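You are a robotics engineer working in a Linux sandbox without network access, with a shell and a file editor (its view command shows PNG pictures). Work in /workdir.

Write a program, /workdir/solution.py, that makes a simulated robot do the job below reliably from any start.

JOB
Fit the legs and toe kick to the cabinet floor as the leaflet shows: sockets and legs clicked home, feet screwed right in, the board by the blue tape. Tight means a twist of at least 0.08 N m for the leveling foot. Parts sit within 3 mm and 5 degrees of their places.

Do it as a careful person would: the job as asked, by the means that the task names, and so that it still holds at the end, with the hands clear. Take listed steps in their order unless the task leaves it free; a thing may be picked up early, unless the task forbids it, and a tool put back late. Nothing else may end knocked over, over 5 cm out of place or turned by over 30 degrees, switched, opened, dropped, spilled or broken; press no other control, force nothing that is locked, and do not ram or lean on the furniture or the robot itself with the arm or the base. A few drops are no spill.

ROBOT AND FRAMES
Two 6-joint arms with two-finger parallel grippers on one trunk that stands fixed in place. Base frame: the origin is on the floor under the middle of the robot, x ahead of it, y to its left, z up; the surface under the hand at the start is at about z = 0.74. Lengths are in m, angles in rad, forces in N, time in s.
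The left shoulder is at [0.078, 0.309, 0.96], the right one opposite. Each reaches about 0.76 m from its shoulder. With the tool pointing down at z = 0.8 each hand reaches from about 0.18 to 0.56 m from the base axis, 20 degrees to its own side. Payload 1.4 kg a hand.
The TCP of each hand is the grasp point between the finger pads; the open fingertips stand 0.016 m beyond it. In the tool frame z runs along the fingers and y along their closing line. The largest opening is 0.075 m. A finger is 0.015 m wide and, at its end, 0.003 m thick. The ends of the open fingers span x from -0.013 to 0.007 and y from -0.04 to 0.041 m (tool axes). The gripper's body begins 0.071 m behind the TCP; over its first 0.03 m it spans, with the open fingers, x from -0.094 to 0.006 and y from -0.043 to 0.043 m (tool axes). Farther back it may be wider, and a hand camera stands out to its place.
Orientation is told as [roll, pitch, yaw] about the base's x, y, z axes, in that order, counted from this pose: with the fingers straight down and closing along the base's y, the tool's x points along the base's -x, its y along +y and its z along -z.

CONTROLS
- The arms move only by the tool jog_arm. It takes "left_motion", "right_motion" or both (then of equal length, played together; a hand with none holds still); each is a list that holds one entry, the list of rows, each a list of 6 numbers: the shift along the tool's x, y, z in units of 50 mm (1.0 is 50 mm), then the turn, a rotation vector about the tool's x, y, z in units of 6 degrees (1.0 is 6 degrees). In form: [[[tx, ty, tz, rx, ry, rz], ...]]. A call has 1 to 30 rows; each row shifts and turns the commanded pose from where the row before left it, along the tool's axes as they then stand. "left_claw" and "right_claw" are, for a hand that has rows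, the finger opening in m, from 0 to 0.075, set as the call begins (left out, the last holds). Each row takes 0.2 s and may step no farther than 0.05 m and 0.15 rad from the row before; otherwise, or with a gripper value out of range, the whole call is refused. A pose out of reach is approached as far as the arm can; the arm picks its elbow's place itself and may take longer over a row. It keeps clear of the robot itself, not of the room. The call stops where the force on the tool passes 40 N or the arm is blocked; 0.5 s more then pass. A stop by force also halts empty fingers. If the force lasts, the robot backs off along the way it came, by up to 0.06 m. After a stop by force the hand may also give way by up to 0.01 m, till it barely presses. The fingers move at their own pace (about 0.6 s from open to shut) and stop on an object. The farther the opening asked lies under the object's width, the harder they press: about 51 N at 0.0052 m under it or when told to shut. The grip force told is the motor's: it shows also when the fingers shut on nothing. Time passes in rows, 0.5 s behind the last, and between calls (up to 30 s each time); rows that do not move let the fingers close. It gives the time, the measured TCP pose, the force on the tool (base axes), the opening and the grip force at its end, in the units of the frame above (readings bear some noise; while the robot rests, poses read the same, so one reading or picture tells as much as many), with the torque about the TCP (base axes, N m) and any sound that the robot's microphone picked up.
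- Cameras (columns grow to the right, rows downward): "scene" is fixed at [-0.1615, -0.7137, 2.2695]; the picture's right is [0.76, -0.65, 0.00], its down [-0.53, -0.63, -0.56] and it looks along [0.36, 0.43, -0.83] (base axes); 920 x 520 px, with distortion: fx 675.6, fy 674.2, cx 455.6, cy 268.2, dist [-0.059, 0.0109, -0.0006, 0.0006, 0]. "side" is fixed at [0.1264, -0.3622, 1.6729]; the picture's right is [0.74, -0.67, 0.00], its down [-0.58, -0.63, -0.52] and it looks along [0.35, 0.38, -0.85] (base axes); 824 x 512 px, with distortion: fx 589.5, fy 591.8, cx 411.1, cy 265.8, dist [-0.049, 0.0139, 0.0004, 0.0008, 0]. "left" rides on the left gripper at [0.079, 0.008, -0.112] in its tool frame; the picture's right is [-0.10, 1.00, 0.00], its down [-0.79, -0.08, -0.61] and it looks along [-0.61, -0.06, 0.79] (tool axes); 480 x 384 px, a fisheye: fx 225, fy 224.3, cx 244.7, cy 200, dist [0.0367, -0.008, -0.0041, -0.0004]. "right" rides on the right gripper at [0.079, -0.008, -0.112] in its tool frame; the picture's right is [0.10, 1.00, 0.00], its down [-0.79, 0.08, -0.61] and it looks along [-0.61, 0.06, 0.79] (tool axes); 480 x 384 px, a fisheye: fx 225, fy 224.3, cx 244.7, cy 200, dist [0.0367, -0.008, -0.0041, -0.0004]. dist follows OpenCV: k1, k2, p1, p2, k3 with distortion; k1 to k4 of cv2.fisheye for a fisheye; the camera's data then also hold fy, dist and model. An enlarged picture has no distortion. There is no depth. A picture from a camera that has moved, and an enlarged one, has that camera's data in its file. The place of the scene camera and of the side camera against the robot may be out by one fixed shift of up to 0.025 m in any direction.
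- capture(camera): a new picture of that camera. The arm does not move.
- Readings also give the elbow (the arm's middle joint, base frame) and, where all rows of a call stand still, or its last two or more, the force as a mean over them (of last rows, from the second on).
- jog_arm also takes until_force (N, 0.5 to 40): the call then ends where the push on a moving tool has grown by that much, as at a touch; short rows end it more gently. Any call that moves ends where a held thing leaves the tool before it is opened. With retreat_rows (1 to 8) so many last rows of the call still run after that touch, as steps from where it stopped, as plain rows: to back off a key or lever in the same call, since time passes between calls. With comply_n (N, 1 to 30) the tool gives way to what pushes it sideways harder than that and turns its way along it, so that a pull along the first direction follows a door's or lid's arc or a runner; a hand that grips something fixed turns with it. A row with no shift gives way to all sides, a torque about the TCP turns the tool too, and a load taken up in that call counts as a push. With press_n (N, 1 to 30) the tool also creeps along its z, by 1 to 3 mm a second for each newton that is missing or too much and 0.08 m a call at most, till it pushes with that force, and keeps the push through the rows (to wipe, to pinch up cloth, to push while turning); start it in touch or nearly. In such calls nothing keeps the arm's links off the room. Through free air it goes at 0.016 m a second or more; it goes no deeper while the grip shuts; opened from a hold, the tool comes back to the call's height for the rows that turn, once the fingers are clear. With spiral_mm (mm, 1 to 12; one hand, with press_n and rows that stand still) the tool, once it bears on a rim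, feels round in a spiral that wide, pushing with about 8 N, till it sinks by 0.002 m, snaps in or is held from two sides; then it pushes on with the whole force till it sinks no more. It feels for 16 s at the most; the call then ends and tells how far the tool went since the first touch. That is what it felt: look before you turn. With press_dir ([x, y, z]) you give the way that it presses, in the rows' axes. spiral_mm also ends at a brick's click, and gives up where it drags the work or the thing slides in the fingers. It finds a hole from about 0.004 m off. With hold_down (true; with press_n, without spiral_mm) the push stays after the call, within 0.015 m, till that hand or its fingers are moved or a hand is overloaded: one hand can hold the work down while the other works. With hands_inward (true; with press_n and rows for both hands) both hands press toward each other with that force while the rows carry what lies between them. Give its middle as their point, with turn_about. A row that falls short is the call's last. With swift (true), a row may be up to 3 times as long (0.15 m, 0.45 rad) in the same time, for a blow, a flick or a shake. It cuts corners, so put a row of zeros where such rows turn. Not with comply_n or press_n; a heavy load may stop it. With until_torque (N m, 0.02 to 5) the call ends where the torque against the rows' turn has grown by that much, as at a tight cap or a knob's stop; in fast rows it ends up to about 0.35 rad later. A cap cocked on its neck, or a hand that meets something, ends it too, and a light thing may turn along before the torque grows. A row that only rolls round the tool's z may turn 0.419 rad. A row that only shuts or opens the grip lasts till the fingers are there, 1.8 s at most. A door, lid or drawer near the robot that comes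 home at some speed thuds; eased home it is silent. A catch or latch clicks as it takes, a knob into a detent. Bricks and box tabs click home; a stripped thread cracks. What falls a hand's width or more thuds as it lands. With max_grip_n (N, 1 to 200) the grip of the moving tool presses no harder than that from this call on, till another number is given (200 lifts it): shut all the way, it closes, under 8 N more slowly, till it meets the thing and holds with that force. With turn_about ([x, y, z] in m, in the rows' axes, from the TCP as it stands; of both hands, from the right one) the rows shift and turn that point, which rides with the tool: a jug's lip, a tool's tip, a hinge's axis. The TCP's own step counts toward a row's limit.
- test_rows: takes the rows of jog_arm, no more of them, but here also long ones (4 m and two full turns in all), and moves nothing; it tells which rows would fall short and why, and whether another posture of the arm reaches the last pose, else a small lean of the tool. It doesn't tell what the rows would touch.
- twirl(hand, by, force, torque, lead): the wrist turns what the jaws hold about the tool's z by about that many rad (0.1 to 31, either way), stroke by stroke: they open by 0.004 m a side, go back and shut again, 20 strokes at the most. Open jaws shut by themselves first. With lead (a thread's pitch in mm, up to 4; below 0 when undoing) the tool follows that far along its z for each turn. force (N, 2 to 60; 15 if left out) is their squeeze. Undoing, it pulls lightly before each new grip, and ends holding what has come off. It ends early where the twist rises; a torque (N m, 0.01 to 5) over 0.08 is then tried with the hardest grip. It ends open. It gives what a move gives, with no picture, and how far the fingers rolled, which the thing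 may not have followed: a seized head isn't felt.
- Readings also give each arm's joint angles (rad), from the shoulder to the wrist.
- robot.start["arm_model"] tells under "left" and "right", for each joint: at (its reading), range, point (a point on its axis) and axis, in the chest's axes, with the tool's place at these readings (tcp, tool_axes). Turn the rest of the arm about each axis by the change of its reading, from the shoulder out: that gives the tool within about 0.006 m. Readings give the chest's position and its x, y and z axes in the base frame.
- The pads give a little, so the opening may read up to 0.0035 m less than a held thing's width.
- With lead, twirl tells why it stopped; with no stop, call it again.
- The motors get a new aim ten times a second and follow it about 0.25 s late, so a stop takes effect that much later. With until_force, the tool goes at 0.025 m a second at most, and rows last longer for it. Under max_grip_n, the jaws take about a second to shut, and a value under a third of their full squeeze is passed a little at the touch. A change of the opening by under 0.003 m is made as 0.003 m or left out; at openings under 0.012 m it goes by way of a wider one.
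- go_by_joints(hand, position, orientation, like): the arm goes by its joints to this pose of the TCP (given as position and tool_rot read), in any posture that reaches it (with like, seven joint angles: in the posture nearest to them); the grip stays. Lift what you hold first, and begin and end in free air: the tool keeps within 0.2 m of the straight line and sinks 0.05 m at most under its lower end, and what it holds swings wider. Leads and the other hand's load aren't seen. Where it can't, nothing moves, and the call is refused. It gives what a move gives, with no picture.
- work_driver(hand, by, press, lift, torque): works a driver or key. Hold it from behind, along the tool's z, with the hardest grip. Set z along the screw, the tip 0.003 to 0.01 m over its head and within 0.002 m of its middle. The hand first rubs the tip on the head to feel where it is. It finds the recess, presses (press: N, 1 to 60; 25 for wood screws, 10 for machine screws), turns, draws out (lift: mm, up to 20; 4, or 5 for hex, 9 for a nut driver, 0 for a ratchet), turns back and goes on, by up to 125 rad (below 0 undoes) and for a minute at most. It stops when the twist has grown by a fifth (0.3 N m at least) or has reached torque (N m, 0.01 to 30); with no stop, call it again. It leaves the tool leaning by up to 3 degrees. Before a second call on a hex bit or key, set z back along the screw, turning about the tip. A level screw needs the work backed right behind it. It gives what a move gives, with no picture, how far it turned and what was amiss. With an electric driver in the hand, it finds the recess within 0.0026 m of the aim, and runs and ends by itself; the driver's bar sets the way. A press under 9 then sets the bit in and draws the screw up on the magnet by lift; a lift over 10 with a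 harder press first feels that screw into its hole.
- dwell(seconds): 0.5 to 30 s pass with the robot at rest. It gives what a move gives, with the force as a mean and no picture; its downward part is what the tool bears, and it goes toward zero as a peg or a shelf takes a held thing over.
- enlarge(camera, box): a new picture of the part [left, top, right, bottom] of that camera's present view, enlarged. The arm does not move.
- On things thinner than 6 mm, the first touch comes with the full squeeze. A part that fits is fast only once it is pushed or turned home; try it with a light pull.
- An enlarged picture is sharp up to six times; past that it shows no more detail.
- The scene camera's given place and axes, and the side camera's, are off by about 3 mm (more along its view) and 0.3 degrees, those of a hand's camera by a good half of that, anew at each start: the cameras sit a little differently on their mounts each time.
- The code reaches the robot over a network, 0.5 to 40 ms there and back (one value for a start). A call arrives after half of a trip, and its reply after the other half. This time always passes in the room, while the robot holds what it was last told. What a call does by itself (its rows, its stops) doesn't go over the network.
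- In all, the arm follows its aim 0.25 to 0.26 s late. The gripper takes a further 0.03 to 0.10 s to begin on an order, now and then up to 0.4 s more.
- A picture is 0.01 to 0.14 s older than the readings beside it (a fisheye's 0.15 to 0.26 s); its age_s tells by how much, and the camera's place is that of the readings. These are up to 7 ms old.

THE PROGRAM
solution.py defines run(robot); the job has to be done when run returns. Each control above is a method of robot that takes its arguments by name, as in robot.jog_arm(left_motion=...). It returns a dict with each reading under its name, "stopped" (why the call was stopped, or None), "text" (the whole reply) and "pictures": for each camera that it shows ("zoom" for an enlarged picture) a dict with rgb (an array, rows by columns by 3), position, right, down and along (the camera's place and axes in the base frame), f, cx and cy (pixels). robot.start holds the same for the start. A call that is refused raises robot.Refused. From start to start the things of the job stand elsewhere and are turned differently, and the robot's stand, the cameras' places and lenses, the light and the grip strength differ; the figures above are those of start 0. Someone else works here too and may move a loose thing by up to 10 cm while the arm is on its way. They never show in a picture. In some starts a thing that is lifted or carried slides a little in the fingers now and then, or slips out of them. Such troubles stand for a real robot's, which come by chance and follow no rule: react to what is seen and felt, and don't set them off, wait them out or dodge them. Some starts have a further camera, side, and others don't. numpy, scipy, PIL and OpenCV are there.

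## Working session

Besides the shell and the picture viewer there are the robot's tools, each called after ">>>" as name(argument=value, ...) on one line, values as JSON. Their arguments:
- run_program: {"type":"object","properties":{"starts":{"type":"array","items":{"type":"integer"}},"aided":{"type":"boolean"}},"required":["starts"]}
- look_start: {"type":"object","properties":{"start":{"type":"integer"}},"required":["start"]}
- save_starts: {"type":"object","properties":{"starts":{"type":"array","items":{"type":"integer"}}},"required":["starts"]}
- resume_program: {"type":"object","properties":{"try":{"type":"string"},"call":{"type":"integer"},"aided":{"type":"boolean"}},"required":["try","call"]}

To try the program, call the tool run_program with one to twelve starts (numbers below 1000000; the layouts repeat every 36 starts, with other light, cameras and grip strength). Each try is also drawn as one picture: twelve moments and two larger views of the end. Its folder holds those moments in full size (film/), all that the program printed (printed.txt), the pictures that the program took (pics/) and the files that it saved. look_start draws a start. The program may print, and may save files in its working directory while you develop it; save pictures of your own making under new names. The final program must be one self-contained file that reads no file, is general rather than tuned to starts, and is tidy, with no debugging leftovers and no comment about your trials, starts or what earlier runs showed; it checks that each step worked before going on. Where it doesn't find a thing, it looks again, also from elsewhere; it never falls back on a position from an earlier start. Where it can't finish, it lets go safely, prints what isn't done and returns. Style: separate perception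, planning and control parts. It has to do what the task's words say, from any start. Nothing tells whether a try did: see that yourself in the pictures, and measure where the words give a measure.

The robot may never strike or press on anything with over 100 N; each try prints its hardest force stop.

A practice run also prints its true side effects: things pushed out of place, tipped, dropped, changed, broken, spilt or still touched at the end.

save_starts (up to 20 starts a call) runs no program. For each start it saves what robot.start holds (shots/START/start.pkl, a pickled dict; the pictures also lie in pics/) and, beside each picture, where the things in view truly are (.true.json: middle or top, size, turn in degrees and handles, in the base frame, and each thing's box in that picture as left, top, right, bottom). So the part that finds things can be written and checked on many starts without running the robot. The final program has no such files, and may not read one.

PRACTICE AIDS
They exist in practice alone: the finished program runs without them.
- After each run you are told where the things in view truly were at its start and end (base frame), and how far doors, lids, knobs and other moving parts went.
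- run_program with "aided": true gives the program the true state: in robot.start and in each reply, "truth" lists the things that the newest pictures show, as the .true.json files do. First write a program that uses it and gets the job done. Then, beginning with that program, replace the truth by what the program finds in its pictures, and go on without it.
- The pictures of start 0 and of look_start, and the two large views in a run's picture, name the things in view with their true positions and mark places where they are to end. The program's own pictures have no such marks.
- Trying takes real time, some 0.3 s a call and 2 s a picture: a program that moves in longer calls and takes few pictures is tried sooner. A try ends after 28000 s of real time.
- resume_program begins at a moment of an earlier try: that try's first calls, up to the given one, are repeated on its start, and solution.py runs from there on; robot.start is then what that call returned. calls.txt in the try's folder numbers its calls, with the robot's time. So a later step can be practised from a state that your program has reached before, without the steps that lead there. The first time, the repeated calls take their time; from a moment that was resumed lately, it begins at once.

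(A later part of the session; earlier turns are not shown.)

>>> run_program(starts=[216,217,218,219,220,221,222,223,224,225,226,227], aided=false)

```text
start 216: the program ran to its end; ended at 2128 s after 1359 calls; force stops 0; side effects: none; picture: runs/064_start216/film.png
truly, at the start (base frame, m): cabinet floor middle [0.462, 0.115, 0.749], turned -92.0 degrees; toe kick clip middle [0.339, -0.234, 0.755], turned -5.0 degrees; toe kick clip middle [0.486, -0.354, 0.755], turned -69.0 degrees; toe kick board middle [0.667, 0.138, 0.784], turned -90.0 degrees; leg socket middle [0.335, 0.395, 0.762], turned -5.0 degrees; cabinet leg middle [0.333, 0.48, 0.756], turned -140.0 degrees; leveling foot middle [0.372, -0.148, 0.759], turned -90.0 degrees; leg socket middle [0.423, 0.428, 0.762], turned -38.0 degrees; cabinet leg middle [0.468, 0.498, 0.756], turned -87.0 degrees; leveling foot middle [0.449, -0.243, 0.759], turned -54.0 degrees; leg socket middle [0.543, 0.388, 0.763], turned -90.0 degrees; cabinet leg middle [0.533, 0.456, 0.78], turned -89.0 degrees; leveling foot middle [0.754, -0.201, 0.759], turned 2.0 degrees; leg socket middle [0.628, 0.388, 0.763], turned -90.0 degrees; cabinet leg middle [0.673, 0.517, 0.756], turned 126.0 degrees; leveling foot middle [0.597, -0.247, 0.759], turned -173.0 degrees
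truly, at the end (base frame, m): cabinet floor middle [0.443, 0.115, 0.749], turned -91.0 degrees; toe kick clip middle [0.535, 0.269, 0.778], turned -90.0 degrees; toe kick clip middle [0.532, -0.041, 0.778], turned -90.0 degrees; toe kick board middle [0.56, 0.113, 0.811], turned -91.0 degrees; leg socket middle [0.523, 0.269, 0.767], turned 44.0 degrees; cabinet leg middle [0.364, -0.039, 0.803], turned 43.0 degrees; leveling foot middle [0.523, 0.269, 0.838], turned -58.0 degrees; leg socket middle [0.52, -0.041, 0.767], turned -111.0 degrees; cabinet leg middle [0.523, 0.269, 0.803], turned -159.0 degrees; leveling foot middle [0.364, -0.039, 0.838], turned 155.0 degrees; leg socket middle [0.364, -0.039, 0.767], turned 59.0 degrees; cabinet leg middle [0.52, -0.041, 0.803], turned -146.0 degrees; leveling foot middle [0.367, 0.271, 0.838], turned -147.0 degrees; leg socket middle [0.367, 0.271, 0.767], turned 73.0 degrees; cabinet leg middle [0.367, 0.271, 0.803], turned 83.0 degrees; leveling foot middle [0.52, -0.041, 0.838], turned -151.0 degrees
Setback: a leg is not where it was.
Done: the sockets, clips, legs, feet and the board are fitted.
t 2128 n 1359 fitted 15

start 217: the program ran to its end; ended at 2030 s after 1310 calls; force stops 0; side effects: none; picture: runs/064_start217/film.png
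truly, at the start (base frame, m): cabinet floor middle [0.369, 0.237, 0.749], turned -89.0 degrees; toe kick clip middle [0.267, -0.13, 0.755], turned 165.0 degrees; toe kick clip middle [0.398, -0.156, 0.755], turned -74.0 degrees; toe kick board middle [0.568, 0.22, 0.784], turned -90.0 degrees; leg socket middle [0.273, 0.488, 0.763], turned -90.0 degrees; cabinet leg middle [0.241, 0.551, 0.756], turned -175.0 degrees; leveling foot middle [0.301, -0.224, 0.759], turned -151.0 degrees; leg socket middle [0.358, 0.488, 0.763], turned -90.0 degrees; cabinet leg middle [0.337, 0.586, 0.756], turned 44.0 degrees; leveling foot middle [0.357, -0.048, 0.759], turned -90.0 degrees; leg socket middle [0.443, 0.488, 0.763], turned -90.0 degrees; cabinet leg middle [0.468, 0.577, 0.756], turned 71.0 degrees; leveling foot middle [0.553, -0.149, 0.759], turned 47.0 degrees; leg socket middle [0.528, 0.488, 0.763], turned -90.0 degrees; cabinet leg middle [0.541, 0.564, 0.756], turned 70.0 degrees; leveling foot middle [0.577, -0.04, 0.759], turned 72.0 degrees
truly, at the end (base frame, m): cabinet floor middle [0.366, 0.235, 0.749], turned -89.0 degrees; toe kick clip middle [0.459, 0.081, 0.778], turned -90.0 degrees; toe kick clip middle [0.455, 0.391, 0.778], turned -89.0 degrees; toe kick board middle [0.483, 0.236, 0.811], turned -89.0 degrees; leg socket middle [0.442, 0.391, 0.767], turned -96.0 degrees; cabinet leg middle [0.447, 0.081, 0.803], turned 170.0 degrees; leveling foot middle [0.442, 0.391, 0.838], turned -73.0 degrees; leg socket middle [0.447, 0.081, 0.767], turned -75.0 degrees; cabinet leg middle [0.442, 0.391, 0.803], turned -143.0 degrees; leveling foot middle [0.447, 0.081, 0.838], turned -100.0 degrees; leg socket middle [0.286, 0.389, 0.767],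 turned 50.0 degrees; cabinet leg middle [0.291, 0.079, 0.803], turned -92.0 degrees; leveling foot middle [0.291, 0.079, 0.838], turned -147.0 degrees; leg socket middle [0.291, 0.079, 0.767], turned -96.0 degrees; cabinet leg middle [0.286, 0.389, 0.803], turned 42.0 degrees; leveling foot middle [0.286, 0.389, 0.838], turned -67.0 degrees
Setback: the left arm did not get through (stopped in row 5 (left hand): the held thing left the tool; the commanded pose is now the measured one).
Setback: a socket lies otherwise than it seemed.
Setback: the foot to be screwed in can't be made out.
Done: the sockets, clips, legs, feet and the board are fitted.
t 2030 n 1310 fitted 15

start 218: the program ran to its end; ended at 1839 s after 1198 calls; force stops 0; side effects: none; picture: runs/064_start218/film.png
truly, at the start (base frame, m): cabinet floor middle [0.366, 0.084, 0.749], turned -88.0 degrees; toe kick clip middle [0.372, -0.318, 0.755], turned 117.0 degrees; toe kick clip middle [0.483, -0.379, 0.755], turned 157.0 degrees; toe kick board middle [0.568, 0.07, 0.784], turned -90.0 degrees; leg socket middle [0.273, 0.338, 0.763], turned -90.0 degrees; cabinet leg middle [0.214, 0.429, 0.756], turned 1.0 degrees; leveling foot middle [0.272, -0.198, 0.759], turned -90.0 degrees; leg socket middle [0.358, 0.338, 0.763], turned -90.0 degrees; cabinet leg middle [0.312, 0.421, 0.756], turned 147.0 degrees; leveling foot middle [0.259, -0.276, 0.759], turned -47.0 degrees; leg socket middle [0.443, 0.338, 0.763], turned -90.0 degrees; cabinet leg middle [0.403, 0.443, 0.756], turned 104.0 degrees; leveling foot middle [0.45, -0.234, 0.759], turned -4.0 degrees; leg socket middle [0.525, 0.383, 0.761], turned 20.0 degrees; cabinet leg middle [0.601, 0.454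, 0.756], turned -143.0 degrees; leveling foot middle [0.556, -0.236, 0.759], turned -127.0 degrees
truly, at the end (base frame, m): cabinet floor middle [0.366, 0.084, 0.749], turned -88.0 degrees; toe kick clip middle [0.45, 0.242, 0.778], turned -88.0 degrees; toe kick clip middle [0.462, -0.068, 0.778], turned -88.0 degrees; toe kick board middle [0.482, 0.088, 0.811], turned -88.0 degrees; leg socket middle [0.438, 0.242, 0.767], turned -111.0 degrees; cabinet leg middle [0.282, 0.236, 0.803], turned -94.0 degrees; leveling foot middle [0.438, 0.242, 0.838], turned -32.0 degrees; leg socket middle [0.282, 0.236, 0.767], turned 42.0 degrees; cabinet leg middle [0.294, -0.074, 0.803], turned 153.0 degrees; leveling foot middle [0.45, -0.068, 0.838], turned -84.0 degrees; leg socket middle [0.294, -0.074, 0.767], turned 31.0 degrees; cabinet leg middle [0.45, -0.068, 0.803], turned 156.0 degrees; leveling foot middle [0.294, -0.074, 0.838], turned 122.0 degrees; leg socket middle [0.45, -0.068, 0.767], turned -109.0 degrees; cabinet leg middle [0.438, 0.242, 0.803], turned 85.0 degrees; leveling foot middle [0.282, 0.236, 0.838], turned 128.0 degrees
Done: the sockets, clips, legs, feet and the board are fitted.
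t 1839 n 1198 fitted 15

start 219: the program ran to its end; ended at 2497 s after 1518 calls; force stops 0; side effects: none; picture: runs/064_start219/film.png
truly, at the start (base frame, m): cabinet floor middle [0.383, 0.055, 0.749], turned -87.0 degrees; toe kick clip middle [0.271, -0.418, 0.755], turned -102.0 degrees; toe kick clip middle [0.543, -0.375, 0.755], turned 107.0 degrees; toe kick board middle [0.568, 0.07, 0.784], turned -90.0 degrees; leg socket middle [0.273, 0.338, 0.763], turned -90.0 degrees; cabinet leg middle [0.261, 0.465, 0.756], turned 109.0 degrees; leveling foot middle [0.406, -0.282, 0.759], turned 16.0 degrees; leg socket middle [0.358, 0.338, 0.763], turned -90.0 degrees; cabinet leg middle [0.334, 0.46, 0.756], turned 107.0 degrees; leveling foot middle [0.232, -0.288, 0.759], turned 132.0 degrees; leg socket middle [0.443, 0.338, 0.763], turned -90.0 degrees; cabinet leg middle [0.446, 0.453, 0.756], turned 4.0 degrees; leveling foot middle [0.424, -0.418, 0.759], turned 27.0 degrees; leg socket middle [0.528, 0.338, 0.763], turned -90.0 degrees; cabinet leg middle [0.652, 0.464, 0.756], turned 12.0 degrees; leveling foot middle [0.588, -0.248, 0.759], turned -113.0 degrees
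truly, at the end (base frame, m): cabinet floor middle [0.376, 0.058, 0.749], turned -85.0 degrees; toe kick clip middle [0.479, -0.089, 0.779], turned -84.0 degrees; toe kick clip middle [0.453, 0.22, 0.779], turned -85.0 degrees; toe kick board middle [0.495, 0.068, 0.81], turned -85.0 degrees; leg socket middle [0.285, 0.206, 0.767], turned 34.0 degrees; cabinet leg middle [0.441, 0.219, 0.803], turned 146.0 degrees; leveling foot middle [0.467, -0.09, 0.838], turned 28.0 degrees; leg socket middle [0.311, -0.103, 0.767], turned 82.0 degrees; cabinet leg middle [0.467, -0.09, 0.803], turned 117.0 degrees; leveling foot middle [0.285, 0.206, 0.838], turned -90.0 degrees; leg socket middle [0.441, 0.219, 0.767], turned -106.0 degrees; cabinet leg middle [0.311, -0.103, 0.803], turned -85.0 degrees; leveling foot middle [0.311, -0.103, 0.838], turned -114.0 degrees; leg socket middle [0.467, -0.09, 0.767], turned -139.0 degrees; cabinet leg middle [0.285, 0.206, 0.803], turned 56.0 degrees; leveling foot middle [0.441, 0.219, 0.838], turned -68.0 degrees
Setback: a leg is not where it was.
Setback: a leg is not where it was.
Setback: the right arm fell short of its goal.
Setback: the right arm fell short of its goal.
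Setback: the right arm fell short of its goal.
Setback: the right arm fell short of its goal.
Setback: the right arm fell short of its goal.
Setback: the right arm fell short of its goal.
Setback: the right arm fell short of its goal.
Setback: the right arm fell short of its goal.
Setback: the right arm fell short of its goal.
Setback: the right arm fell short of its goal.
Not done: the board.
t 2497 n 1518 fitted 14

start 220: the program ran to its end; ended at 1159 s after 549 calls; force stops 0; side effects: none; picture: runs/064_start220/film.png
truly, at the start (base frame, m): cabinet floor middle [0.377, 0.174, 0.749], turned -96.0 degrees; toe kick clip middle [0.302, -0.287, 0.755], turned -22.0 degrees; toe kick clip middle [0.597, -0.203, 0.755], turned -37.0 degrees; toe kick board middle [0.568, 0.17, 0.784], turned -90.0 degrees; leg socket middle [0.273, 0.438, 0.763], turned -90.0 degrees; cabinet leg middle [0.248, 0.501, 0.756], turned -113.0 degrees; leveling foot middle [0.243, -0.152, 0.759], turned -4.0 degrees; leg socket middle [0.358, 0.438, 0.763], turned -90.0 degrees; cabinet leg middle [0.326, 0.537, 0.756], turned 137.0 degrees; leveling foot middle [0.338, -0.188, 0.759], turned 3.0 degrees; leg socket middle [0.443, 0.438, 0.763], turned -90.0 degrees; cabinet leg middle [0.451, 0.53, 0.756], turned 82.0 degrees; leveling foot middle [0.447, -0.251, 0.759], turned -88.0 degrees; leg socket middle [0.528, 0.438, 0.763], turned -90.0 degrees; cabinet leg middle [0.647, 0.459, 0.78], turned -79.0 degrees; leveling foot middle [0.606, -0.095, 0.759], turned -96.0 degrees
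truly, at the end (base frame, m): cabinet floor middle [0.377, 0.174, 0.749], turned -96.0 degrees; toe kick clip middle [0.302, -0.287, 0.755], turned -22.0 degrees; toe kick clip middle [0.45, 0.011, 0.778], turned -93.0 degrees; toe kick board middle [0.568, 0.17, 0.784], turned -90.0 degrees; leg socket middle [0.282, 0.029, 0.767], turned -139.0 degrees; cabinet leg middle [0.248, 0.501, 0.756], turned -113.0 degrees; leveling foot middle [0.243, -0.152, 0.759], turned -4.0 degrees; leg socket middle [0.471, 0.32, 0.767], turned -100.0 degrees; cabinet leg middle [0.326, 0.537, 0.756], turned 137.0 degrees; leveling foot middle [0.338, -0.188, 0.759], turned 3.0 degrees; leg socket middle [0.437, 0.012, 0.767], turned -143.0 degrees; cabinet leg middle [0.451, 0.53, 0.756], turned 82.0 degrees; leveling foot middle [0.447, -0.251, 0.759], turned -88.0 degrees; leg socket middle [0.316, 0.337, 0.767], turned -97.0 degrees; cabinet leg middle [0.647, 0.459, 0.78], turned -79.0 degrees; leveling foot middle [0.606, -0.095, 0.759], turned -96.0 degrees
Setback: a clip lies otherwise than it seemed.
Setback: a clip lies otherwise than it seemed.
Setback: a clip lies otherwise than it seemed.
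Setback: a clip is not where it was.
Setback: a clip lies otherwise than it seemed.
Setback: a clip is not where it was.
Setback: a clip is out of reach.
Setback: a clip is out of reach.
Setback: a clip is out of reach.
Setback: a clip is out of reach.
Setback: a clip is out of reach.
Not done: the clip at the left tape-side hole.
Not done: the leg at the right tape-side hole.
Not done: the leg at the left tape-side hole.
Not done: the leg at the right plain hole.
Not done: the leg at the left plain hole.
Not done: the foot at the right tape-side hole.
Not done: the foot at the left tape-side hole.
Not done: the foot at the right plain hole.
Not done: the foot at the left plain hole.
Not done: the board.
t 1159 n 549 fitted 5

start 221: the program ran to its end; ended at 2272 s after 1478 calls; force stops 0; side effects: none; picture: runs/064_start221/film.png
truly, at the start (base frame, m): cabinet floor middle [0.465, 0.119, 0.749], turned -90.0 degrees; toe kick clip middle [0.606, -0.342, 0.755], turned -116.0 degrees; toe kick clip middle [0.698, -0.238, 0.755], turned 0.0 degrees; toe kick board middle [0.668, 0.12, 0.784], turned -90.0 degrees; leg socket middle [0.373, 0.388, 0.763], turned -90.0 degrees; cabinet leg middle [0.344, 0.498, 0.756], turned -155.0 degrees; leveling foot middle [0.368, -0.237, 0.759], turned -132.0 degrees; leg socket middle [0.458, 0.388, 0.763], turned -90.0 degrees; cabinet leg middle [0.426, 0.469, 0.756], turned 37.0 degrees; leveling foot middle [0.457, -0.148, 0.759], turned -90.0 degrees; leg socket middle [0.543, 0.388, 0.763], turned -90.0 degrees; cabinet leg middle [0.514, 0.489, 0.756], turned 7.0 degrees; leveling foot middle [0.495, -0.22, 0.759], turned -11.0 degrees; leg socket middle [0.628, 0.388, 0.763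], turned -90.0 degrees; cabinet leg middle [0.617, 0.482, 0.756], turned 159.0 degrees; leveling foot middle [0.746, -0.122, 0.759], turned -82.0 degrees
truly, at the end (base frame, m): cabinet floor middle [0.449, 0.121, 0.749], turned -90.0 degrees; toe kick clip middle [0.54, -0.034, 0.778], turned -88.0 degrees; toe kick clip middle [0.54, 0.275, 0.778], turned -92.0 degrees; toe kick board middle [0.567, 0.12, 0.811], turned -90.0 degrees; leg socket middle [0.527, 0.276, 0.767], turned -152.0 degrees; cabinet leg middle [0.528, -0.034, 0.803], turned -126.0 degrees; leveling foot middle [0.527, 0.276, 0.838], turned -91.0 degrees; leg socket middle [0.528, -0.034, 0.767], turned -144.0 degrees; cabinet leg middle [0.372, -0.035, 0.803], turned -102.0 degrees; leveling foot middle [0.528, -0.034, 0.838], turned -73.0 degrees; leg socket middle [0.372, -0.035, 0.767], turned 5.0 degrees; cabinet leg middle [0.371, 0.275, 0.803], turned -48.0 degrees; leveling foot middle [0.372, -0.035, 0.838], turned 175.0 degrees; leg socket middle [0.371, 0.275, 0.767], turned 50.0 degrees; cabinet leg middle [0.527, 0.276, 0.803], turned -85.0 degrees; leveling foot middle [0.371, 0.275, 0.838], turned -102.0 degrees
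Done: the sockets, clips, legs, feet and the board are fitted.
t 2272 n 1478 fitted 15

start 222: the program ran to its end; ended at 1907 s after 1252 calls; force stops 0; side effects: none; picture: runs/064_start222/film.png
truly, at the start (base frame, m): cabinet floor middle [0.335, 0.173, 0.749], turned -87.0 degrees; toe kick clip middle [0.323, -0.191, 0.755], turned -93.0 degrees; toe kick clip middle [0.427, -0.274, 0.755], turned 26.0 degrees; toe kick board middle [0.518, 0.17, 0.784], turned -90.0 degrees; leg socket middle [0.223, 0.438, 0.763], turned -90.0 degrees; cabinet leg middle [0.201, 0.578, 0.756], turned -41.0 degrees; leveling foot middle [0.187, -0.132, 0.759], turned -32.0 degrees; leg socket middle [0.308, 0.438, 0.763], turned -90.0 degrees; cabinet leg middle [0.305, 0.586, 0.756], turned -180.0 degrees; leveling foot middle [0.297, -0.304, 0.759], turned 153.0 degrees; leg socket middle [0.393, 0.438, 0.763], turned -90.0 degrees; cabinet leg middle [0.355, 0.518, 0.756], turned -107.0 degrees; leveling foot middle [0.427, -0.18, 0.759], turned 147.0 degrees; leg socket middle [0.5, 0.485, 0.762], turned -173.0 degrees; cabinet leg middle [0.492, 0.556, 0.756], turned 177.0 degrees; leveling foot middle [0.52, -0.206, 0.759], turned -6.0 degrees
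truly, at the end (base frame, m): cabinet floor middle [0.334, 0.175, 0.749], turned -87.0 degrees; toe kick clip middle [0.432, 0.024, 0.778], turned -89.0 degrees; toe kick clip middle [0.417, 0.334, 0.778], turned -86.0 degrees; toe kick board middle [0.451, 0.179, 0.811], turned -87.0 degrees; leg socket middle [0.404, 0.333, 0.767], turned -88.0 degrees; cabinet leg middle [0.419, 0.024, 0.803], turned 156.0 degrees; leveling foot middle [0.248, 0.325, 0.838], turned -51.0 degrees; leg socket middle [0.263, 0.016, 0.767], turned 4.0 degrees; cabinet leg middle [0.263, 0.016, 0.803], turned -94.0 degrees; leveling foot middle [0.263, 0.016, 0.838], turned 19.0 degrees; leg socket middle [0.419, 0.024, 0.767], turned -120.0 degrees; cabinet leg middle [0.404, 0.333, 0.803], turned 92.0 degrees; leveling foot middle [0.404, 0.333, 0.838], turned -175.0 degrees; leg socket middle [0.249, 0.326, 0.767], turned -60.0 degrees; cabinet leg middle [0.249, 0.326, 0.803], turned -96.0 degrees; leveling foot middle [0.419, 0.024, 0.838], turned 24.0 degrees
Setback: a leg is not where it was.
Done: the sockets, clips, legs, feet and the board are fitted.
t 1907 n 1252 fitted 15

start 223: the program ran to its end; ended at 2260 s after 1292 calls; force stops 0; side effects: lg leg3 on the floor; picture: runs/064_start223/film.png
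truly, at the start (base frame, m): cabinet floor middle [0.379, 0.379, 0.749], turned -44.0 degrees; toe kick clip middle [0.576, 0.111, 0.755], turned 66.0 degrees; toe kick clip middle [0.765, 0.227, 0.755], turned 27.0 degrees; toe kick board middle [0.506, 0.563, 0.784], turned -39.0 degrees; leg socket middle [0.095, 0.502, 0.763], turned -45.0 degrees; cabinet leg middle [-0.008, 0.547, 0.756], turned 7.0 degrees; leveling foot middle [0.51, 0.047, 0.759], turned -8.0 degrees; leg socket middle [0.155, 0.563, 0.763], turned -45.0 degrees; cabinet leg middle [0.065, 0.614, 0.756], turned -97.0 degrees; leveling foot middle [0.689, 0.084, 0.759], turned -14.0 degrees; leg socket middle [0.215, 0.623, 0.763], turned -45.0 degrees; cabinet leg middle [0.127, 0.66, 0.756], turned 29.0 degrees; leveling foot middle [0.594, 0.244, 0.759], turned -45.0 degrees; leg socket middle [0.275, 0.683, 0.763], turned -45.0 degrees; cabinet leg middle [0.222, 0.736, 0.756], turned 73.0 degrees; leveling foot middle [0.625, 0.01, 0.759], turned 39.0 degrees
truly, at the end (base frame, m): cabinet floor middle [0.379, 0.379, 0.749], turned -44.0 degrees; toe kick clip middle [0.552, 0.336, 0.778], turned -40.0 degrees; toe kick clip middle [0.331, 0.552, 0.778], turned -41.0 degrees; toe kick board middle [0.506, 0.563, 0.784], turned -39.0 degrees; leg socket middle [0.323, 0.544, 0.767], turned -45.0 degrees; cabinet leg middle [0.436, 0.215, 0.803], turned -67.0 degrees; leveling foot middle [0.51, 0.047, 0.759], turned -8.0 degrees; leg socket middle [0.436, 0.215, 0.767], turned -113.0 degrees; cabinet leg middle [0.323, 0.543, 0.803], turned -55.0 degrees; leveling foot middle [0.689, 0.084, 0.759], turned -14.0 degrees; leg socket middle [0.545, 0.327, 0.767], turned 2.0 degrees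; cabinet leg middle [0.544, 0.327, 0.803], turned 160.0 degrees; leveling foot middle [0.594, 0.244, 0.759], turned -45.0 degrees; leg socket middle [0.214, 0.432, 0.767], turned -79.0 degrees; cabinet leg middle [-0.019, 0.867, 0.016], turned -112.0 degrees; leveling foot middle [0.625, 0.01, 0.759], turned 39.0 degrees
Setback: the clip did not come up with the hand.
Setback: a leg is not where it was.
Setback: the socket that is to take the leg is not where it should be.
Setback: the left arm did not get through (stopped in row 4 (left hand): the held thing left the tool; the commanded pose is now the measured one).
Setback: the left arm did not get through (stopped in row 6 (left hand): the held thing left the tool; the commanded pose is now the measured one).
Setback: a leg is not where it was.
Setback: a leg is not where it was.
Setback: no leg is at hand.
Setback: a leg is not where it was.
Setback: no leg is at hand.
Setback: a leg is not where it was.
Setback: no leg is at hand.
Setback: a leg is not where it was.
Setback: a leg is out of reach.
Not done: the leg at the left plain hole.
Not done: the foot at the right tape-side hole.
Not done: the foot at the right plain hole.
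Not done: the foot at the left tape-side hole.
Not done: the foot at the left plain hole.
Not done: the board.
t 2260 n 1292 fitted 9

start 224: the program ran to its end; ended at 2130 s after 1379 calls; force stops 0; side effects: none; picture: runs/064_start224/film.png
truly, at the start (base frame, m): cabinet floor middle [0.425, 0.168, 0.749], turned -97.0 degrees; toe kick clip middle [0.392, -0.262, 0.755], turned -126.0 degrees; toe kick clip middle [0.559, -0.307, 0.755], turned 81.0 degrees; toe kick board middle [0.618, 0.17, 0.784], turned -90.0 degrees; leg socket middle [0.323, 0.438, 0.763], turned -90.0 degrees; cabinet leg middle [0.305, 0.574, 0.756], turned 128.0 degrees; leveling foot middle [0.293, -0.222, 0.759], turned -36.0 degrees; leg socket middle [0.408, 0.438, 0.763], turned -90.0 degrees; cabinet leg middle [0.426, 0.518, 0.756], turned -166.0 degrees; leveling foot middle [0.407, -0.098, 0.759], turned -90.0 degrees; leg socket middle [0.493, 0.438, 0.763], turned -90.0 degrees; cabinet leg middle [0.558, 0.57, 0.756], turned -161.0 degrees; leveling foot middle [0.322, -0.099, 0.759], turned 82.0 degrees; leg socket middle [0.578, 0.438, 0.763], turned -90.0 degrees; cabinet leg middle [0.625, 0.5, 0.78], turned -103.0 degrees; leveling foot middle [0.614, -0.119, 0.759], turned 150.0 degrees
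truly, at the end (base frame, m): cabinet floor middle [0.412, 0.169, 0.749], turned -97.0 degrees; toe kick clip middle [0.483, 0.005, 0.778], turned -97.0 degrees; toe kick clip middle [0.52, 0.313, 0.778], turned -95.0 degrees; toe kick board middle [0.527, 0.155, 0.811], turned -97.0 degrees; leg socket middle [0.316, 0.025, 0.767], turned 20.0 degrees; cabinet leg middle [0.508, 0.314, 0.803], turned 155.0 degrees; leveling foot middle [0.316, 0.025, 0.838], turned 175.0 degrees; leg socket middle [0.508, 0.314, 0.767], turned -179.0 degrees; cabinet leg middle [0.316, 0.025, 0.803], turned 50.0 degrees; leveling foot middle [0.471, 0.006, 0.838], turned -85.0 degrees; leg socket middle [0.471, 0.006, 0.766], turned -146.0 degrees; cabinet leg middle [0.353, 0.333, 0.803], turned -100.0 degrees; leveling foot middle [0.508, 0.314, 0.838], turned 89.0 degrees; leg socket middle [0.353, 0.333, 0.767], turned 58.0 degrees; cabinet leg middle [0.471, 0.006, 0.803], turned -168.0 degrees; leveling foot middle [0.353, 0.333, 0.838], turned 28.0 degrees
Setback: a leg is not where it was.
Setback: the cabinet floor is not where it was.
Done: the sockets, clips, legs, feet and the board are fitted.
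t 2130 n 1379 fitted 15

start 225: the program ran to its end; ended at 1899 s after 1274 calls; force stops 1, the hardest at 50 N; side effects: lg socket0 on the floor; lg foot1 on the floor; lg leg2 on the floor; picture: runs/064_start225/film.png
truly, at the start (base frame, m): cabinet floor middle [0.376, 0.076, 0.749], turned -93.0 degrees; toe kick clip middle [0.373, -0.322, 0.755], turned 87.0 degrees; toe kick clip middle [0.256, -0.306, 0.755], turned -62.0 degrees; toe kick board middle [0.568, 0.07, 0.784], turned -90.0 degrees; leg socket middle [0.273, 0.338, 0.763], turned -90.0 degrees; cabinet leg middle [0.254, 0.443, 0.756], turned 82.0 degrees; leveling foot middle [0.272, -0.198, 0.759], turned -90.0 degrees; leg socket middle [0.358, 0.338, 0.763], turned -90.0 degrees; cabinet leg middle [0.379, 0.443, 0.756], turned 55.0 degrees; leveling foot middle [0.562, -0.292, 0.759], turned -177.0 degrees; leg socket middle [0.443, 0.338, 0.763], turned -90.0 degrees; cabinet leg middle [0.464, 0.454, 0.756], turned -116.0 degrees; leveling foot middle [0.452, -0.245, 0.759], turned 72.0 degrees; leg socket middle [0.528, 0.378, 0.761], turned 180.0 degrees; cabinet leg middle [0.627, 0.447, 0.756], turned -103.0 degrees; leveling foot middle [0.628, -0.162, 0.759], turned -109.0 degrees
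truly, at the end (base frame, m): cabinet floor middle [0.376, 0.076, 0.749], turned -93.0 degrees; toe kick clip middle [0.475, 0.226, 0.778], turned -93.0 degrees; toe kick clip middle [0.458, -0.084, 0.778], turned -93.0 degrees; toe kick board middle [0.493, 0.07, 0.811], turned -93.0 degrees; leg socket middle [0.191, -0.4, 0.026], turned -79.0 degrees; cabinet leg middle [0.446, -0.083, 0.803], turned 154.0 degrees; leveling foot middle [0.463, 0.226, 0.838], turned -46.0 degrees; leg socket middle [0.463, 0.226, 0.767], turned -112.0 degrees; cabinet leg middle [0.463, 0.226, 0.803], turned -161.0 degrees; leveling foot middle [0.261, -0.387, 0.026], turned 99.0 degrees; leg socket middle [0.446, -0.083, 0.767], turned -142.0 degrees; cabinet leg middle [0.227, -0.393, 0.026], turned -79.0 degrees; leveling foot middle [0.446, -0.083, 0.838], turned 13.0 degrees; leg socket middle [0.307, 0.235, 0.767], turned -106.0 degrees; cabinet leg middle [0.307, 0.235, 0.803], turned -32.0 degrees; leveling foot middle [0.307, 0.235, 0.838], turned 64.0 degrees
Setback: the left arm did not get through (stopped in row 15 (left hand): the arm was blocked (arm near the other arm); the commanded pose is now the measured one).
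Done: the sockets, clips, legs, feet and the board are fitted.
t 1899 n 1274 fitted 15

start 226: the program ran to its end; ended at 3079 s after 1877 calls; force stops 1, the hardest at 44 N; side effects: lg leg2 on the floor; lg foot2 on the floor; lg socket3 on the floor; picture: runs/064_start226/film.png
truly, at the start (base frame, m): cabinet floor middle [0.479, 0.01, 0.749], turned -94.0 degrees; toe kick clip middle [0.37, -0.42, 0.755], turned 125.0 degrees; toe kick clip middle [0.63, -0.323, 0.755], turned -83.0 degrees; toe kick board middle [0.668, 0.02, 0.784], turned -90.0 degrees; leg socket middle [0.373, 0.288, 0.763], turned -90.0 degrees; cabinet leg middle [0.385, 0.361, 0.756], turned -176.0 degrees; leveling foot middle [0.495, -0.326, 0.759], turned -34.0 degrees; leg socket middle [0.458, 0.288, 0.763], turned -90.0 degrees; cabinet leg middle [0.463, 0.35, 0.78], turned -84.0 degrees; leveling foot middle [0.457, -0.248, 0.759], turned -90.0 degrees; leg socket middle [0.543, 0.288, 0.763], turned -90.0 degrees; cabinet leg middle [0.549, 0.392, 0.756], turned -39.0 degrees; leveling foot middle [0.727, -0.411, 0.759], turned 170.0 degrees; leg socket middle [0.628, 0.288, 0.763], turned -90.0 degrees; cabinet leg middle [0.648, 0.373, 0.78], turned -96.0 degrees; leveling foot middle [0.471, -0.42, 0.759], turned 48.0 degrees
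truly, at the end (base frame, m): cabinet floor middle [0.441, 0.018, 0.749], turned -96.0 degrees; toe kick clip middle [0.515, -0.146, 0.779], turned -96.0 degrees; toe kick clip middle [0.547, 0.162, 0.779], turned -97.0 degrees; toe kick board middle [0.559, 0.002, 0.81], turned -96.0 degrees; leg socket middle [0.535, 0.164, 0.767], turned 157.0 degrees; cabinet leg middle [0.38, 0.18, 0.803], turned -106.0 degrees; leveling foot middle [0.503, -0.145, 0.838], turned 3.0 degrees; leg socket middle [0.38, 0.18, 0.767], turned 107.0 degrees; cabinet leg middle [0.535, 0.164, 0.803], turned -117.0 degrees; leveling foot middle [0.536, 0.164, 0.838], turned -43.0 degrees; leg socket middle [0.503, -0.145, 0.767], turned -138.0 degrees; cabinet leg middle [-0.004, -0.637, 0.026], turned 134.0 degrees; leveling foot middle [-0.03, -0.661, 0.026], turned 133.0 degrees; leg socket middle [0.023, -0.612, 0.026], turned 133.0 degrees; cabinet leg middle [0.503, -0.145, 0.803], turned -139.0 degrees; leveling foot middle [0.38, 0.18, 0.838], turned -80.0 degrees
Setback: the cabinet floor is not where it was.
Setback: the board leans in its clips.
Setback: the left arm did not get through (stopped in row 17 (left hand): the arm was blocked (arm near the other arm); the commanded pose is now the measured one).
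Setback: the right arm fell short of its goal.
Setback: the right arm fell short of its goal.
Setback: the board leans in its clips.
Setback: the right arm fell short of its goal.
Setback: the right arm fell short of its goal.
Setback: the right arm fell short of its goal.
Setback: the right arm fell short of its goal.
Setback: the right arm fell short of its goal.
Not done: the board.
t 3079 n 1877 fitted 14

start 227: the program ran to its end; ended at 1927 s after 1251 calls; force stops 4, the hardest at 46 N; side effects: none; picture: runs/064_start227/film.png
truly, at the start (base frame, m): cabinet floor middle [0.38, 0.276, 0.749], turned -89.0 degrees; toe kick clip middle [0.33, -0.102, 0.755], turned -80.0 degrees; toe kick clip middle [0.447, -0.115, 0.755], turned -105.0 degrees; toe kick board middle [0.567, 0.281, 0.784], turned -90.0 degrees; leg socket middle [0.272, 0.538, 0.763], turned -90.0 degrees; cabinet leg middle [0.249, 0.644, 0.756], turned -5.0 degrees; leveling foot middle [0.445, -0.206, 0.759], turned -47.0 degrees; leg socket middle [0.358, 0.538, 0.763], turned -90.0 degrees; cabinet leg middle [0.367, 0.622, 0.756], turned 22.0 degrees; leveling foot middle [0.638, 0.022, 0.759], turned -5.0 degrees; leg socket middle [0.443, 0.538, 0.763], turned -90.0 degrees; cabinet leg middle [0.479, 0.603, 0.756], turned 115.0 degrees; leveling foot middle [0.229, -0.004, 0.759], turned 121.0 degrees; leg socket middle [0.528, 0.538, 0.763], turned -90.0 degrees; cabinet leg middle [0.597, 0.616, 0.756], turned -76.0 degrees; leveling foot middle [0.61, -0.121, 0.759], turned -61.0 degrees
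truly, at the end (base frame, m): cabinet floor middle [0.385, 0.259, 0.749], turned -89.0 degrees; toe kick clip middle [0.479, 0.106, 0.778], turned -89.0 degrees; toe kick clip middle [0.472, 0.416, 0.778], turned -88.0 degrees; toe kick board middle [0.503, 0.263, 0.811], turned -89.0 degrees; leg socket middle [0.46, 0.416, 0.767], turned -90.0 degrees; cabinet leg middle [0.467, 0.106, 0.803], turned 119.0 degrees; leveling foot middle [0.46, 0.416, 0.838], turned 19.0 degrees; leg socket middle [0.467, 0.106, 0.767], turned -172.0 degrees; cabinet leg middle [0.311, 0.102, 0.803], turned -74.0 degrees; leveling foot middle [0.304, 0.412, 0.838], turned -144.0 degrees; leg socket middle [0.311, 0.102, 0.767], turned 50.0 degrees; cabinet leg middle [0.46, 0.416, 0.803], turned -90.0 degrees; leveling foot middle [0.467, 0.106, 0.838], turned -11.0 degrees; leg socket middle [0.304, 0.412, 0.767], turned 127.0 degrees; cabinet leg middle [0.304, 0.412, 0.803], turned -45.0 degrees; leveling foot middle [0.311, 0.102, 0.838], turned 138.0 degrees
Setback: the leg in the hand can't be made out.
Setback: the leg did not go right home.
Done: the sockets, clips, legs, feet and the board are fitted.
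t 1927 n 1251 fitted 15
```

```bash
cd /workdir; cp -r src src_bak18; for s in 219 225 226; do echo == $s; grep -n PRINT runs/064_start$s/log.txt | head -30; done
```

```text
== 219
237: 277  420.4 PRINT Setback: a leg is not where it was.
258: 293  448.6 PRINT Setback: a leg is not where it was.
1191:1213 1934.2 PRINT Setback: the right arm fell short of its goal.
1218:1246 1994.7 PRINT Setback: the right arm fell short of its goal.
1245:1279 2055.2 PRINT Setback: the right arm fell short of its goal.
1272:1312 2116.4 PRINT Setback: the right arm fell short of its goal.
1299:1345 2176.4 PRINT Setback: the right arm fell short of its goal.
1326:1378 2237.1 PRINT Setback: the right arm fell short of its goal.
1353:1411 2297.3 PRINT Setback: the right arm fell short of its goal.
1380:1444 2358.8 PRINT Setback: the right arm fell short of its goal.
1407:1477 2419.3 PRINT Setback: the right arm fell short of its goal.
1434:1510 2482.0 PRINT Setback: the right arm fell short of its goal.
1437:1518 2497.2 PRINT Not done: the board.
== 225
1222:1243 1845.2 PRINT Setback: the left arm did not get through (stopped in row 15 (left hand): the arm was blocked (arm near the other arm); the commanded pose is now the measured one).
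1250:1274 1899.4 PRINT Done: the sockets, clips, legs, feet and the board are fitted.
== 226
451: 510  797.3 PRINT Setback: the cabinet floor is not where it was.
1310:1408 2222.4 PRINT Setback: the board leans in its clips.
1346:1454 2298.8 PRINT Setback: the left arm did not get through (stopped in row 17 (left hand): the arm was blocked (arm near the other arm); the commanded pose is now the measured one).
1394:1518 2415.3 PRINT Setback: the right arm fell short of its goal.
1421:1552 2477.3 PRINT Setback: the right arm fell short of its goal.
1502:1671 2694.1 PRINT Setback: the board leans in its clips.
1529:1702 2747.0 PRINT Setback: the right arm fell short of its goal.
1556:1737 2816.4 PRINT Setback: the right arm fell short of its goal.
1602:1802 2935.8 PRINT Setback: the right arm fell short of its goal.
1629:1836 2999.4 PRINT Setback: the right arm fell short of its goal.
1656:1870 3060.1 PRINT Setback: the right arm fell short of its goal.
1659:1877 3078.8 PRINT Not done: the board.
```

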